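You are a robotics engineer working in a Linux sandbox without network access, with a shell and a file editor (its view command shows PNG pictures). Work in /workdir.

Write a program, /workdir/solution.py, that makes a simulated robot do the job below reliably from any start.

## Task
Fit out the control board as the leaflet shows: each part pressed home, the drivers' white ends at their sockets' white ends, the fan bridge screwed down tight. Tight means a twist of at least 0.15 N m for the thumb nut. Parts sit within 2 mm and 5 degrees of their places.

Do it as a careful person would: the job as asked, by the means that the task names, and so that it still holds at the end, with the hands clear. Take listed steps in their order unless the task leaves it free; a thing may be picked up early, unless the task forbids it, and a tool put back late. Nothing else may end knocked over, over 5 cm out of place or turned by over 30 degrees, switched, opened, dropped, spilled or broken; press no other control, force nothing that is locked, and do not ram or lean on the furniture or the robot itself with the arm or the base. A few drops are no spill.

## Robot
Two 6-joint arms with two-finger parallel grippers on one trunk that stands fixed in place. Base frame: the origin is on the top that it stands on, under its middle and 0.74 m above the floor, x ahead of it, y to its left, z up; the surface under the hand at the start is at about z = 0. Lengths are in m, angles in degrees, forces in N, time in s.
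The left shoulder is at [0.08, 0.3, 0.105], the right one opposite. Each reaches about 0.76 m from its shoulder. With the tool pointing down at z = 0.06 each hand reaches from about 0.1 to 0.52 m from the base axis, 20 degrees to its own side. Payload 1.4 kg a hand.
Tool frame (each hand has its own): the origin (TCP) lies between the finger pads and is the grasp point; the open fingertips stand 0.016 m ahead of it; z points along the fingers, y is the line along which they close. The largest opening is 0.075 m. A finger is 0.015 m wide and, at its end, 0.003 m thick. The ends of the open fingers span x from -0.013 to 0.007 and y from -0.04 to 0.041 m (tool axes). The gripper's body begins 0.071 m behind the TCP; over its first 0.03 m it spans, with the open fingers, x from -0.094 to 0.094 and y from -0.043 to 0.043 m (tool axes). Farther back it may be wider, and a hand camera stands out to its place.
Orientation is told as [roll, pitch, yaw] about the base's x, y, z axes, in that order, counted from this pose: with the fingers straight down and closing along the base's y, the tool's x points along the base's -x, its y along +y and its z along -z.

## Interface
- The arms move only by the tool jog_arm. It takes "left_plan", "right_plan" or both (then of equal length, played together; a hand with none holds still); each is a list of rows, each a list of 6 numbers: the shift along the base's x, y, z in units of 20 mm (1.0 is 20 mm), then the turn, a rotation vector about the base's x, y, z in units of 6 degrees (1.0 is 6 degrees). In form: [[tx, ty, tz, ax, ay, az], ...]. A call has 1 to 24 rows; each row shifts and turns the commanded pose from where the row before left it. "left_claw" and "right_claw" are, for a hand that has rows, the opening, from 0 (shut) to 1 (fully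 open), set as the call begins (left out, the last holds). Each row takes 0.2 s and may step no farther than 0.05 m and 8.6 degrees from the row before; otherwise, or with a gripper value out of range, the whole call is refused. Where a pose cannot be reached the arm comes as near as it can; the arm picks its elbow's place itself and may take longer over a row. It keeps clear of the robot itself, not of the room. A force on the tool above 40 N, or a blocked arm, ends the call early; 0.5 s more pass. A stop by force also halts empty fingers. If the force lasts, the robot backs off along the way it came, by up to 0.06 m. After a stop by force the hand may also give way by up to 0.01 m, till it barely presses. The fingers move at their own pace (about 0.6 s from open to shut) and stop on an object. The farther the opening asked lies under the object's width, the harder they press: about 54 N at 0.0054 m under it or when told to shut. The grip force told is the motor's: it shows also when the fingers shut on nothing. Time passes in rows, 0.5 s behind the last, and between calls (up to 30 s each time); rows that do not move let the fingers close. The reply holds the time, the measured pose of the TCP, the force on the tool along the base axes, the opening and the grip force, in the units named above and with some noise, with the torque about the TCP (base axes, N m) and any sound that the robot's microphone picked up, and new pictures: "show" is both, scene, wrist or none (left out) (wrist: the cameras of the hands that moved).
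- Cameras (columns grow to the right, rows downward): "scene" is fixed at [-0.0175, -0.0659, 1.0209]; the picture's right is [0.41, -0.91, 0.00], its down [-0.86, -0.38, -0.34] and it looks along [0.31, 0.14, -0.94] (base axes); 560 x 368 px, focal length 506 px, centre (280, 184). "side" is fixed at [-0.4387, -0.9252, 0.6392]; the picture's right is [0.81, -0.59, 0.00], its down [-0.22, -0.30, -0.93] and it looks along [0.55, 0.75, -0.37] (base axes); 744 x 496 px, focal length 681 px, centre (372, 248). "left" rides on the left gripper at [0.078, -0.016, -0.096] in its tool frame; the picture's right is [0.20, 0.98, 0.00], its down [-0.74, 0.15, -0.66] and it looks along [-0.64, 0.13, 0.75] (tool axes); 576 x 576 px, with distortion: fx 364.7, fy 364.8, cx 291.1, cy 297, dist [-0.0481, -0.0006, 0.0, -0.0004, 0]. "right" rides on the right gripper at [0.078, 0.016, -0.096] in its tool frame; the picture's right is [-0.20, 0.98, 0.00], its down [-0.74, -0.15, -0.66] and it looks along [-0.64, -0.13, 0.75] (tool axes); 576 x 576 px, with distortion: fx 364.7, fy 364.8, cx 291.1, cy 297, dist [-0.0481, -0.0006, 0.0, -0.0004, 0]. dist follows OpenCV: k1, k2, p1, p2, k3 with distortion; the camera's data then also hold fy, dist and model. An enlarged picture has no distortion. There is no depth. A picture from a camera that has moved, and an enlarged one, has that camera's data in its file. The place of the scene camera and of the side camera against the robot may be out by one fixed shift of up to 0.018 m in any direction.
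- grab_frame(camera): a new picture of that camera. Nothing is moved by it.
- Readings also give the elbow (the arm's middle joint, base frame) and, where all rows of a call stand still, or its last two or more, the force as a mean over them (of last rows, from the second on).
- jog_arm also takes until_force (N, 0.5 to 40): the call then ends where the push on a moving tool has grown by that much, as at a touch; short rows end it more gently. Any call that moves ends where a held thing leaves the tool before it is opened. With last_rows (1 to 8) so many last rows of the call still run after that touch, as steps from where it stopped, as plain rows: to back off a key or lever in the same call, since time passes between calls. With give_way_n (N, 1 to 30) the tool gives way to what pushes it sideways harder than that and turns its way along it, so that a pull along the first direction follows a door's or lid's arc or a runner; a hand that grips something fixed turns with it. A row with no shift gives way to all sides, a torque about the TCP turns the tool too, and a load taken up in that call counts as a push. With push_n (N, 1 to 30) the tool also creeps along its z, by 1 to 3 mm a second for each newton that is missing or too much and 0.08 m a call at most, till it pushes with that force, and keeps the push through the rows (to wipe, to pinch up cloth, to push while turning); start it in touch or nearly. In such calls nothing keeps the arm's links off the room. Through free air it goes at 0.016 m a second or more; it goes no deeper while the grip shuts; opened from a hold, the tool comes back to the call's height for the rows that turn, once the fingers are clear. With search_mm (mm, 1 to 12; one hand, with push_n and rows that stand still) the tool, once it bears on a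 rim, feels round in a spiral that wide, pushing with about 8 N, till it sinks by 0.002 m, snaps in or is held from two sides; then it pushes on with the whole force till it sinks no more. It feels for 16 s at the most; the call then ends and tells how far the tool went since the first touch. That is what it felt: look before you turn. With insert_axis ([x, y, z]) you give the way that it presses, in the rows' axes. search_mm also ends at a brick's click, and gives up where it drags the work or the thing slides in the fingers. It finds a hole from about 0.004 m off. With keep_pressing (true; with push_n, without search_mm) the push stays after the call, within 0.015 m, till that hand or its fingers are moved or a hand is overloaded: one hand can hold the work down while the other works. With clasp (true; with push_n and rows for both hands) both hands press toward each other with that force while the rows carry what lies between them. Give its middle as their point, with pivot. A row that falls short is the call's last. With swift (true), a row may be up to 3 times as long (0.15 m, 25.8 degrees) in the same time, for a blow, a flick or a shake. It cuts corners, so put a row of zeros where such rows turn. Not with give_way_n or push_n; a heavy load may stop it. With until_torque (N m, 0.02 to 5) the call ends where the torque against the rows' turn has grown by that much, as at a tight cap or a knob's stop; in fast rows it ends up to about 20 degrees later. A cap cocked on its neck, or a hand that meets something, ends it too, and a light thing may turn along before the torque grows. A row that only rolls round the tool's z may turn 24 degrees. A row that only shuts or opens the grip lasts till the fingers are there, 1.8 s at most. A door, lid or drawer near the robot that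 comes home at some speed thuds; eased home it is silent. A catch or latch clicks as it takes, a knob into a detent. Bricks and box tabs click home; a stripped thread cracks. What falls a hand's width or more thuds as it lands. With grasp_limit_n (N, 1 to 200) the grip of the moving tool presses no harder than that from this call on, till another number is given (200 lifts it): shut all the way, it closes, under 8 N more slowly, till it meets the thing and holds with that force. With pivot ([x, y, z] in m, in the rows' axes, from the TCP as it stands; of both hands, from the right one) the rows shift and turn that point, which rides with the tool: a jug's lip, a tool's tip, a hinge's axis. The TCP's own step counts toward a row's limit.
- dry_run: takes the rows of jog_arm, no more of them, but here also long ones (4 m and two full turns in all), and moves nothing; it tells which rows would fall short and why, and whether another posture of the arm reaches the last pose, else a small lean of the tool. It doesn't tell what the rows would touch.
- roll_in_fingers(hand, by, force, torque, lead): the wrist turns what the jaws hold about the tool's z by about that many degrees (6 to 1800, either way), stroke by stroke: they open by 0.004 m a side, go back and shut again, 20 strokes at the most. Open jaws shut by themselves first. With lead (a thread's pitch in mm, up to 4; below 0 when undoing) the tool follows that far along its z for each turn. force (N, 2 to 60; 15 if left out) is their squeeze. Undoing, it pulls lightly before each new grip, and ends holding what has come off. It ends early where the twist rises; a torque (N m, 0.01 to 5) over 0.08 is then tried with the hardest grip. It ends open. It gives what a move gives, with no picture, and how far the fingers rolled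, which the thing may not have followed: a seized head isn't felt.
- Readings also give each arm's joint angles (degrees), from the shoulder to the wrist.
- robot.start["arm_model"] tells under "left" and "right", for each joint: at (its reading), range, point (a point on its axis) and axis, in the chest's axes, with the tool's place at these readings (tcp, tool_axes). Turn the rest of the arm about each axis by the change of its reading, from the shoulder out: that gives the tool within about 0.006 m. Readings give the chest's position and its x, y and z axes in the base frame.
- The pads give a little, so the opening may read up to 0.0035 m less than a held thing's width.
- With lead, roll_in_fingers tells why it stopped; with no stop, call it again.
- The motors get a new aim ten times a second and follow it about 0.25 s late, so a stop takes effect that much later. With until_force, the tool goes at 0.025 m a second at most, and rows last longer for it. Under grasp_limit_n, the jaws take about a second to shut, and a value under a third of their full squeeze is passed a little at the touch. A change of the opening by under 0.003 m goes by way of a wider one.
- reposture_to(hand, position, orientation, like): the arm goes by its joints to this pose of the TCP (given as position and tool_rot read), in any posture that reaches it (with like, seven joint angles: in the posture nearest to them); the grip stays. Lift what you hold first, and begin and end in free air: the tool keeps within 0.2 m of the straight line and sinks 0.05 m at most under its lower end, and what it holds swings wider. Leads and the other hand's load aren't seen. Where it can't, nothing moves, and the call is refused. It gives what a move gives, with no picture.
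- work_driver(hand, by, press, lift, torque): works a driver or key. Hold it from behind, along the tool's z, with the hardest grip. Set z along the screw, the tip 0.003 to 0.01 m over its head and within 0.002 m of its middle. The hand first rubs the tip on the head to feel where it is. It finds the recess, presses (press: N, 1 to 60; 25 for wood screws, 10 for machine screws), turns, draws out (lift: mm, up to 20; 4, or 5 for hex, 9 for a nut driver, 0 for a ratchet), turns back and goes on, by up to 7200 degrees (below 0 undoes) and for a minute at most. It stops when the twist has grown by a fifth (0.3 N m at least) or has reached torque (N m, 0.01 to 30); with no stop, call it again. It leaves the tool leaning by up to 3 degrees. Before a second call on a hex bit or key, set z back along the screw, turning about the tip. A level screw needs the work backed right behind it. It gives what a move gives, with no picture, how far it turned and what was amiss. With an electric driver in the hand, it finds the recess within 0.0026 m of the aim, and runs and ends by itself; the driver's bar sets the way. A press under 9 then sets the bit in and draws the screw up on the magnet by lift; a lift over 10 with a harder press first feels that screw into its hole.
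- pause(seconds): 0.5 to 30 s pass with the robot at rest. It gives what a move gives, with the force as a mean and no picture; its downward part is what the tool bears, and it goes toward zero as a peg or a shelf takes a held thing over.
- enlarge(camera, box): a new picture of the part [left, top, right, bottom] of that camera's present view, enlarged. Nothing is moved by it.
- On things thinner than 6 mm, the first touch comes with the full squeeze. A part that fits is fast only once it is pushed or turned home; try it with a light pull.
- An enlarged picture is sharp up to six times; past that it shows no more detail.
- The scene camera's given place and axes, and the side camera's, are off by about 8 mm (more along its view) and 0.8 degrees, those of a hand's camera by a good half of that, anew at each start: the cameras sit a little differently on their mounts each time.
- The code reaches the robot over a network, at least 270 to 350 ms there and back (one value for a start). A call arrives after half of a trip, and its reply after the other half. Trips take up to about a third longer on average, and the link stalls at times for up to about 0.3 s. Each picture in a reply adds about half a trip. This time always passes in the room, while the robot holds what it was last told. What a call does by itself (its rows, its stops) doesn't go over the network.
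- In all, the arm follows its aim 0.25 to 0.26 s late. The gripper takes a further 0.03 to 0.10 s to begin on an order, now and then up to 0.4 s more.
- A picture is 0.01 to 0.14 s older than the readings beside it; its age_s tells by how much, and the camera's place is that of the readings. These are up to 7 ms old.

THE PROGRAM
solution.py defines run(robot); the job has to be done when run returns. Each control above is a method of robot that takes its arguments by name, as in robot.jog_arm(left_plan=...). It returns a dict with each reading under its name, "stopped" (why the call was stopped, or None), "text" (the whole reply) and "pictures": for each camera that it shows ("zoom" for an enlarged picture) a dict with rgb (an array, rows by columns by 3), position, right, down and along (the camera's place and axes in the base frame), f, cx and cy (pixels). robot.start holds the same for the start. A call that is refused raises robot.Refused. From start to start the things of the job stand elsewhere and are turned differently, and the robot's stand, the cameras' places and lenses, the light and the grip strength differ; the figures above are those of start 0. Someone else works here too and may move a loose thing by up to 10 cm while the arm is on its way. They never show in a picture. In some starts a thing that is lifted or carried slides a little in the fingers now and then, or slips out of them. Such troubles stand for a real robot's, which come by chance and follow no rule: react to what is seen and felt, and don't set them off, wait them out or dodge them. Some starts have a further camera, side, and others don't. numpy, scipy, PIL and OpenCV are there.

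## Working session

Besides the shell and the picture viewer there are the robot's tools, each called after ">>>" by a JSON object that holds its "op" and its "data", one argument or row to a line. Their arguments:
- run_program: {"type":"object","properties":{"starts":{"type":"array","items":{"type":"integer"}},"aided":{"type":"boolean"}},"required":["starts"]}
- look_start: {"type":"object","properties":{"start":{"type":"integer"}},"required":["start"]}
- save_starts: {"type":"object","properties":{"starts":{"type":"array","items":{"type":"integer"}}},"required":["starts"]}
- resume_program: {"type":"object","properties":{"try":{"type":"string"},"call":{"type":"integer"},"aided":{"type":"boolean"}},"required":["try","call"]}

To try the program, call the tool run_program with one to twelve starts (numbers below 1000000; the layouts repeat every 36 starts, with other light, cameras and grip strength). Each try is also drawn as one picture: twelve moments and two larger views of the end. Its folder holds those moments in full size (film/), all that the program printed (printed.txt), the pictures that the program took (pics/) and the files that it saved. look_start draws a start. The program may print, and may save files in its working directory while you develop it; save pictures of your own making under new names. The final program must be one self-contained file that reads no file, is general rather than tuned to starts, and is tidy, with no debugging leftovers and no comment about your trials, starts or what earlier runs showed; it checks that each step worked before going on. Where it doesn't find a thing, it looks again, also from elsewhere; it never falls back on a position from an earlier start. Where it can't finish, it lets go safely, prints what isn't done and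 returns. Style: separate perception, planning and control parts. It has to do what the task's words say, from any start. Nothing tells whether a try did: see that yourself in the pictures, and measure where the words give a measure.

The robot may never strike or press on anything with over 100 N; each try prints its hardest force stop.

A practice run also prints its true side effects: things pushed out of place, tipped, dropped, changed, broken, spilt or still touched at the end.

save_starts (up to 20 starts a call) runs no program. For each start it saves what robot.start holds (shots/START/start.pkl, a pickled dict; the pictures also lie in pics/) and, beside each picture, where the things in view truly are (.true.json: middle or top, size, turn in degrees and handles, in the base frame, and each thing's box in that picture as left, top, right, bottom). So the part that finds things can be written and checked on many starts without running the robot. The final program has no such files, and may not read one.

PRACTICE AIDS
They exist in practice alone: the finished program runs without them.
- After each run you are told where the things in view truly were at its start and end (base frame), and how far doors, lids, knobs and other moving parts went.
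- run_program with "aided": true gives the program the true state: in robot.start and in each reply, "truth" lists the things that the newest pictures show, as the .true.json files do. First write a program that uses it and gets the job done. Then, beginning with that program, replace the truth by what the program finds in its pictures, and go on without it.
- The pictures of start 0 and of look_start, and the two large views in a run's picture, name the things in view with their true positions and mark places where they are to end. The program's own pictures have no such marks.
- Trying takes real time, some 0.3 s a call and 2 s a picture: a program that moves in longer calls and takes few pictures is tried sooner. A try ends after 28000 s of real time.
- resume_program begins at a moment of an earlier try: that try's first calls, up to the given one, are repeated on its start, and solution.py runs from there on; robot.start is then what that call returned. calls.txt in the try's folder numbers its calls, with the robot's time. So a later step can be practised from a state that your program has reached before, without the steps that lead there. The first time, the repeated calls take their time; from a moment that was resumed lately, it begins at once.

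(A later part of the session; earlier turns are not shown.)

View /workdir/runs/035_start313/film.png

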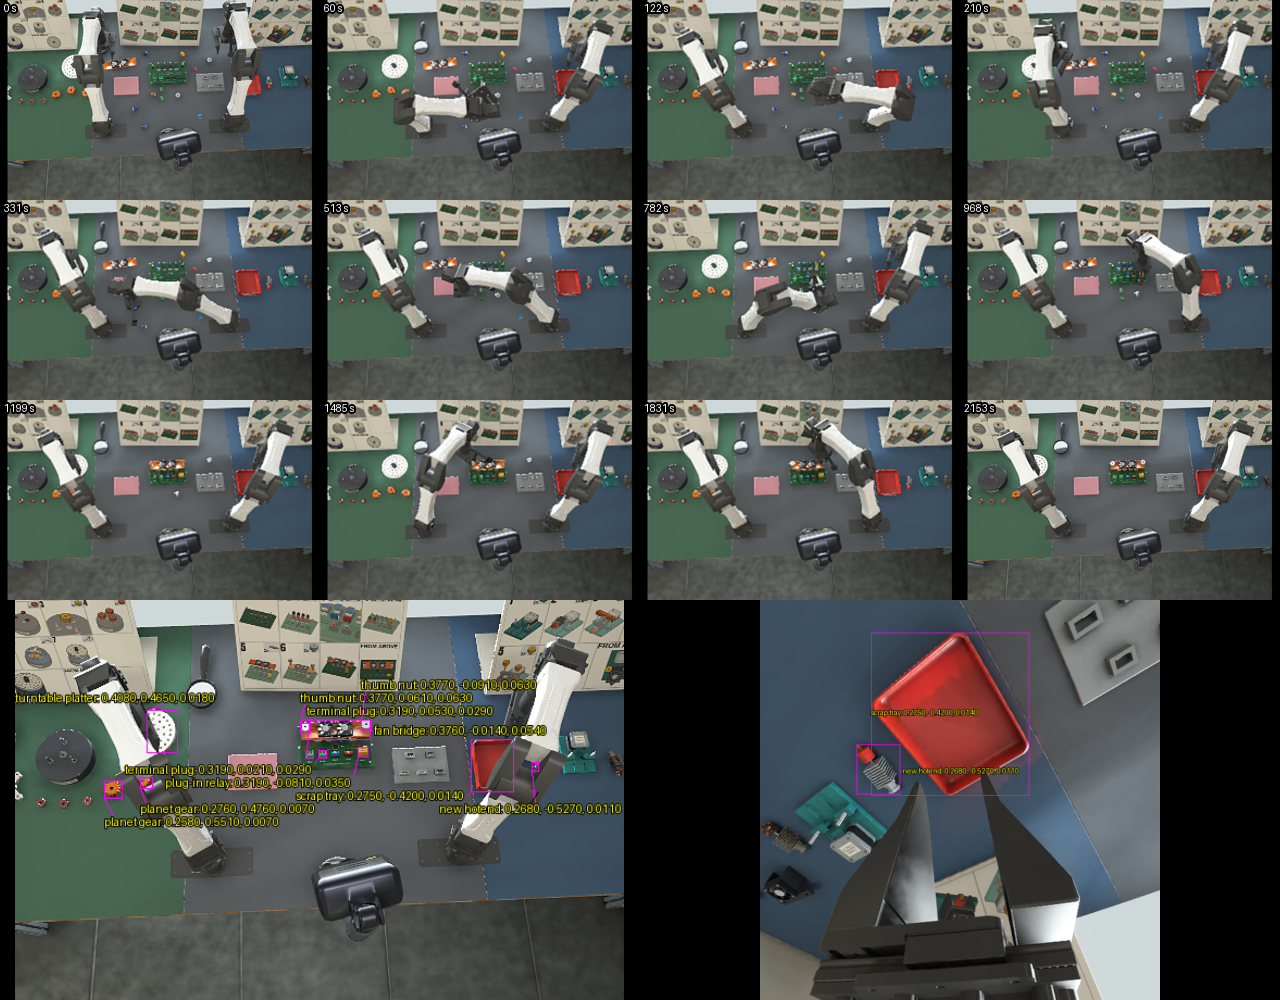

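>>> {"op": "run_program", "data": {
  "starts": [288,289,290,293]
}}

```text
start 288: the program ran to its end; ended at 1927 s after 872 calls; force stops 0; side effects: none; picture: runs/036_start288/film.png
truly, at the start (base frame, m): fan bridge middle [0.453, 0.127, 0.008], turned 101.0 degrees; stepper driver middle [0.291, 0.238, 0.017], turned 28.0 degrees; stepper driver middle [0.267, 0.121, 0.012], turned -52.0 degrees; stepper driver middle [0.182, 0.246, 0.012], turned 24.0 degrees; stepper driver middle [0.338, 0.126, 0.012], turned -175.0 degrees; terminal plug middle [0.501, -0.259, 0.012], turned 7.0 degrees; terminal plug middle [0.445, -0.151, 0.012], turned -171.0 degrees; blade fuse middle [0.474, -0.299, 0.002], turned -112.0 degrees; blade fuse middle [0.459, -0.068, 0.002], turned 24.0 degrees; plug-in relay middle [0.376, -0.153, 0.017], turned -44.0 degrees; thumb nut middle [0.123, -0.168, 0.011], turned 16.0 degrees; thumb nut middle [0.465, -0.009, 0.011], turned 38.0 degrees; parts stand middle [0.29, -0.23, 0.008], turned -90.0 degrees; antistatic pad middle [0.286, 0.222, 0.003], turned -87.0 degrees; magnifying glass middle [0.57, 0.33, 0.009], turned 176.0 degrees; turntable platter middle [0.408, 0.465, 0.018], turned 20.0 degrees
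truly, at the end (base frame, m): fan bridge middle [0.376, -0.014, 0.054], turned 90.0 degrees; stepper driver middle [0.377, 0.0, 0.029], turned -90.0 degrees; stepper driver middle [0.377, 0.03, 0.029], turned -90.0 degrees; stepper driver middle [0.377, -0.03, 0.029], turned -90.0 degrees; stepper driver middle [0.377, -0.06, 0.029], turned -91.0 degrees; terminal plug middle [0.319, 0.021, 0.029], turned -90.0 degrees; terminal plug middle [0.319, 0.053, 0.029], turned -90.0 degrees; blade fuse middle [0.319, -0.012, 0.028], turned 90.0 degrees; blade fuse middle [0.319, -0.045, 0.029], turned 90.0 degrees; plug-in relay middle [0.319, -0.081, 0.035], turned -91.0 degrees; thumb nut middle [0.377, -0.091, 0.063], turned 53.0 degrees; thumb nut middle [0.377, 0.061, 0.063], turned 11.0 degrees; scrap tray middle [0.275, -0.42, 0.014], turned -90.0 degrees; planet gear middle [0.258, 0.401, 0.007], turned -24.0 degrees; planet gear middle [0.276, 0.476, 0.007], turned -46.0 degrees; new hotend middle [0.268, -0.527, 0.011], turned -96.0 degrees
10 A fuse: the red fuse sits badly in the fingers; trying again
10 A fuse: the red fuse could not be lined up; trying again
The board is fitted out.

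start 289: the program ran to its end; ended at 1890 s after 868 calls; force stops 0; side effects: none; picture: runs/036_start289/film.png
truly, at the start (base frame, m): fan bridge middle [0.417, 0.223, 0.008], turned -91.0 degrees; stepper driver middle [0.363, 0.326, 0.012], turned -123.0 degrees; stepper driver middle [0.165, 0.182, 0.017], turned -71.0 degrees; stepper driver middle [0.236, 0.225, 0.017], turned -33.0 degrees; stepper driver middle [0.337, 0.165, 0.012], turned -98.0 degrees; terminal plug middle [0.407, -0.206, 0.012], turned -2.0 degrees; terminal plug middle [0.252, -0.122, 0.012], turned 5.0 degrees; blade fuse middle [0.378, -0.15, 0.002], turned -152.0 degrees; blade fuse middle [0.379, -0.266, 0.002], turned 146.0 degrees; plug-in relay middle [0.25, -0.032, 0.017], turned -152.0 degrees; thumb nut middle [0.279, 0.089, 0.011], turned -145.0 degrees; thumb nut middle [0.371, -0.337, 0.011], turned -145.0 degrees; parts stand middle [0.29, -0.23, 0.008], turned -90.0 degrees; magnifying glass middle [0.57, 0.33, 0.009], turned 176.0 degrees; turntable platter middle [0.408, 0.465, 0.018], turned 20.0 degrees; scrap tray middle [0.275, -0.42, 0.014], turned -90.0 degrees
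truly, at the end (base frame, m): fan bridge middle [0.377, -0.016, 0.054], turned -90.0 degrees; stepper driver middle [0.377, -0.03, 0.029], turned -89.0 degrees; stepper driver middle [0.377, 0.0, 0.029], turned -90.0 degrees; stepper driver middle [0.377, 0.03, 0.029], turned -90.0 degrees; stepper driver middle [0.377, -0.06, 0.029], turned -89.0 degrees; terminal plug middle [0.319, 0.021, 0.029], turned -91.0 degrees; terminal plug middle [0.319, 0.053, 0.029], turned -90.0 degrees; blade fuse middle [0.319, -0.012, 0.028], turned 90.0 degrees; blade fuse middle [0.319, -0.045, 0.028], turned 90.0 degrees; plug-in relay middle [0.319, -0.081, 0.035], turned -90.0 degrees; thumb nut middle [0.377, 0.061, 0.063], turned -120.0 degrees; thumb nut middle [0.377, -0.091, 0.063], turned 174.0 degrees; planet gear middle [0.258, 0.401, 0.007], turned -24.0 degrees; scrap tray middle [0.275, -0.42, 0.014], turned -90.0 degrees; planet gear middle [0.276, 0.476, 0.007], turned -46.0 degrees; new hotend middle [0.268, -0.527, 0.011], turned -96.0 degrees
left nut: the thumb nut is not where it was; trying again
The board is fitted out.

start 290: the program ran to its end; ended at 992 s after 417 calls; force stops 0; side effects: none; picture: runs/036_start290/film.png
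truly, at the start (base frame, m): fan bridge middle [0.407, 0.245, 0.008], turned -91.0 degrees; stepper driver middle [0.308, 0.214, 0.017], turned 20.0 degrees; stepper driver middle [0.194, 0.064, 0.012], turned 119.0 degrees; stepper driver middle [0.097, 0.167, 0.012], turned 101.0 degrees; stepper driver middle [0.345, 0.193, 0.017], turned -66.0 degrees; terminal plug middle [0.213, 0.003, 0.012], turned -8.0 degrees; terminal plug middle [0.426, -0.195, 0.012], turned 45.0 degrees; blade fuse middle [0.222, -0.097, 0.002], turned -54.0 degrees; blade fuse middle [0.246, 0.062, 0.002], turned -14.0 degrees; plug-in relay middle [0.143, -0.214, 0.017], turned 30.0 degrees; thumb nut middle [0.428, -0.281, 0.011], turned 135.0 degrees; thumb nut middle [0.408, -0.123, 0.011], turned 88.0 degrees; antistatic pad middle [0.31, 0.234, 0.003], turned -93.0 degrees; parts stand middle [0.29, -0.23, 0.008], turned -90.0 degrees; magnifying glass middle [0.57, 0.33, 0.009], turned 176.0 degrees; turntable platter middle [0.408, 0.465, 0.018], turned 20.0 degrees
truly, at the end (base frame, m): fan bridge middle [0.407, 0.245, 0.008], turned -91.0 degrees; stepper driver middle [0.377, 0.0, 0.03], turned -90.0 degrees; stepper driver middle [0.377, 0.03, 0.029], turned -90.0 degrees; stepper driver middle [0.023, 0.162, 0.012], turned 100.0 degrees; stepper driver middle [0.377, -0.06, 0.029], turned -89.0 degrees; terminal plug middle [0.213, 0.003, 0.012], turned -8.0 degrees; terminal plug middle [0.426, -0.195, 0.012], turned 45.0 degrees; blade fuse middle [0.222, -0.097, 0.002], turned -54.0 degrees; blade fuse middle [0.246, 0.062, 0.002], turned -14.0 degrees; plug-in relay middle [0.143, -0.214, 0.017], turned 30.0 degrees; thumb nut middle [0.428, -0.281, 0.011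], turned 135.0 degrees; thumb nut middle [0.408, -0.123, 0.011], turned 88.0 degrees; planet gear middle [0.258, 0.401, 0.007], turned -24.0 degrees; scrap tray middle [0.275, -0.42, 0.014], turned -90.0 degrees; planet gear middle [0.276, 0.476, 0.007], turned -46.0 degrees; new hotend middle [0.268, -0.527, 0.011], turned -96.0 degrees
driver Y: the blue driver has shifted; trying again
driver Y: the blue driver is not where it was; trying again
driver Y: the blue driver was not gripped; trying again
driver Z: the blue driver is not where it was; trying again
driver Z: no blue driver was found
driver Z: no blue driver was found
Not done: driver Z, 15 A fuse, 10 A fuse, relay, BED plug, HEAD plug, fan bridge, left nut, right nut

start 293: the program ran to its end; ended at 2179 s after 986 calls; force stops 0; side effects: none; picture: runs/036_start293/film.png
truly, at the start (base frame, m): fan bridge middle [0.555, 0.233, 0.008], turned -173.0 degrees; stepper driver middle [0.348, 0.198, 0.012], turned 162.0 degrees; stepper driver middle [0.218, 0.098, 0.012], turned 9.0 degrees; stepper driver middle [0.301, 0.276, 0.008], turned -134.0 degrees; stepper driver middle [0.331, 0.131, 0.012], turned 13.0 degrees; terminal plug middle [0.13, -0.317, 0.012], turned 84.0 degrees; terminal plug middle [0.392, -0.335, 0.012], turned 12.0 degrees; blade fuse middle [0.414, -0.161, 0.002], turned -78.0 degrees; blade fuse middle [0.246, 0.075, 0.002], turned 51.0 degrees; plug-in relay middle [0.442, -0.049, 0.017], turned 116.0 degrees; thumb nut middle [0.186, 0.06, 0.011], turned 34.0 degrees; thumb nut middle [0.207, -0.096, 0.011], turned -27.0 degrees; parts stand middle [0.29, -0.23, 0.008], turned -90.0 degrees; magnifying glass middle [0.57, 0.33, 0.009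], turned 176.0 degrees; turntable platter middle [0.408, 0.465, 0.018], turned 20.0 degrees; scrap tray middle [0.275, -0.42, 0.014], turned -90.0 degrees
truly, at the end (base frame, m): fan bridge middle [0.378, -0.015, 0.054], turned 90.0 degrees; stepper driver middle [0.377, 0.03, 0.029], turned -89.0 degrees; stepper driver middle [0.377, 0.0, 0.029], turned -91.0 degrees; stepper driver middle [0.377, -0.03, 0.029], turned -89.0 degrees; stepper driver middle [0.377, -0.06, 0.029], turned -90.0 degrees; terminal plug middle [0.319, 0.021, 0.029], turned -91.0 degrees; terminal plug middle [0.319, 0.053, 0.029], turned -90.0 degrees; blade fuse middle [0.319, -0.012, 0.028], turned 90.0 degrees; blade fuse middle [0.319, -0.045, 0.028], turned 90.0 degrees; plug-in relay middle [0.319, -0.081, 0.035], turned -91.0 degrees; thumb nut middle [0.377, 0.061, 0.063], turned 106.0 degrees; thumb nut middle [0.377, -0.091, 0.063], turned 0.0 degrees; scrap tray middle [0.275, -0.42, 0.014], turned -90.0 degrees; planet gear middle [0.258, 0.401, 0.007], turned -24.0 degrees; new hotend middle [0.268, -0.527, 0.011], turned -96.0 degrees; turntable platter middle [0.408, 0.465, 0.018], turned 20.0 degrees
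driver Z: the blue driver is not where it was; trying again
fan bridge: no clear way for the left arm; trying again
solution.py:1053: RuntimeWarning: invalid value encountered in cast
  return tuple(np.clip(((points[..., k] - CELLS[0, 0, k]) / CELL + 0.5).astype(int), 0, NOWHERE.shape[k] - 1)
The board is fitted out.
```

```bash
cd /workdir; cmp solution.py tmp/solution_1012.py && echo same; grep -il "thud" runs/03[456]_start*/calls.txt; grep -ic "left the tool\|slipped" runs/03[456]_start*/calls.txt; ls runs/036_start290/pics | wc -l
```

```text
same
runs/034_start269/calls.txt:0
runs/034_start271/calls.txt:0
runs/034_start274/calls.txt:0
runs/034_start278/calls.txt:0
runs/035_start305/calls.txt:0
runs/035_start313/calls.txt:0
runs/035_start321/calls.txt:0
runs/035_start322/calls.txt:0
runs/036_start288/calls.txt:0
runs/036_start289/calls.txt:0
runs/036_start290/calls.txt:0
runs/036_start293/calls.txt:0
310
```

View /workdir/runs/036_start290/film.png

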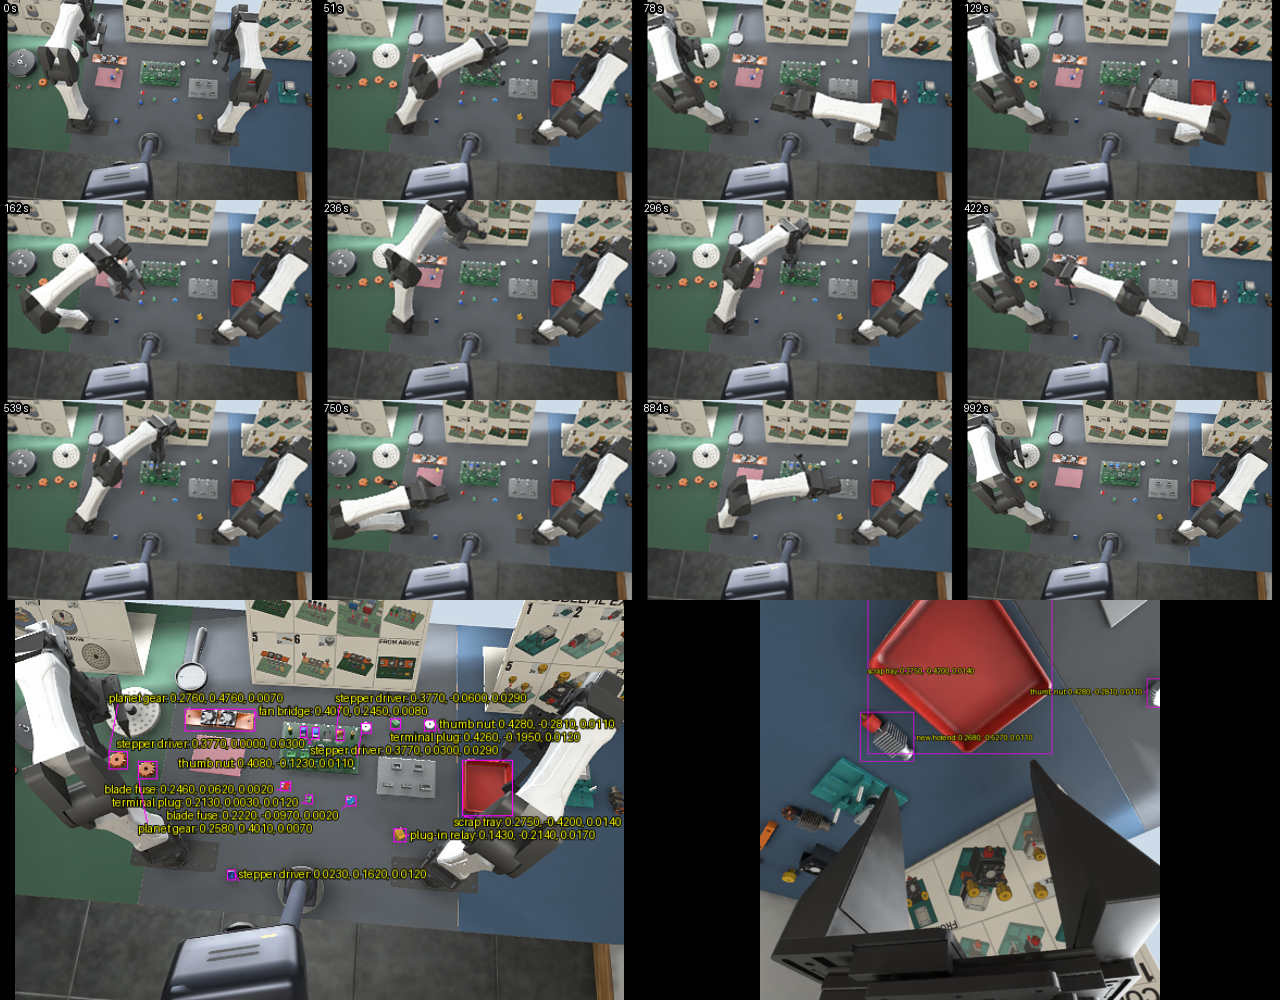

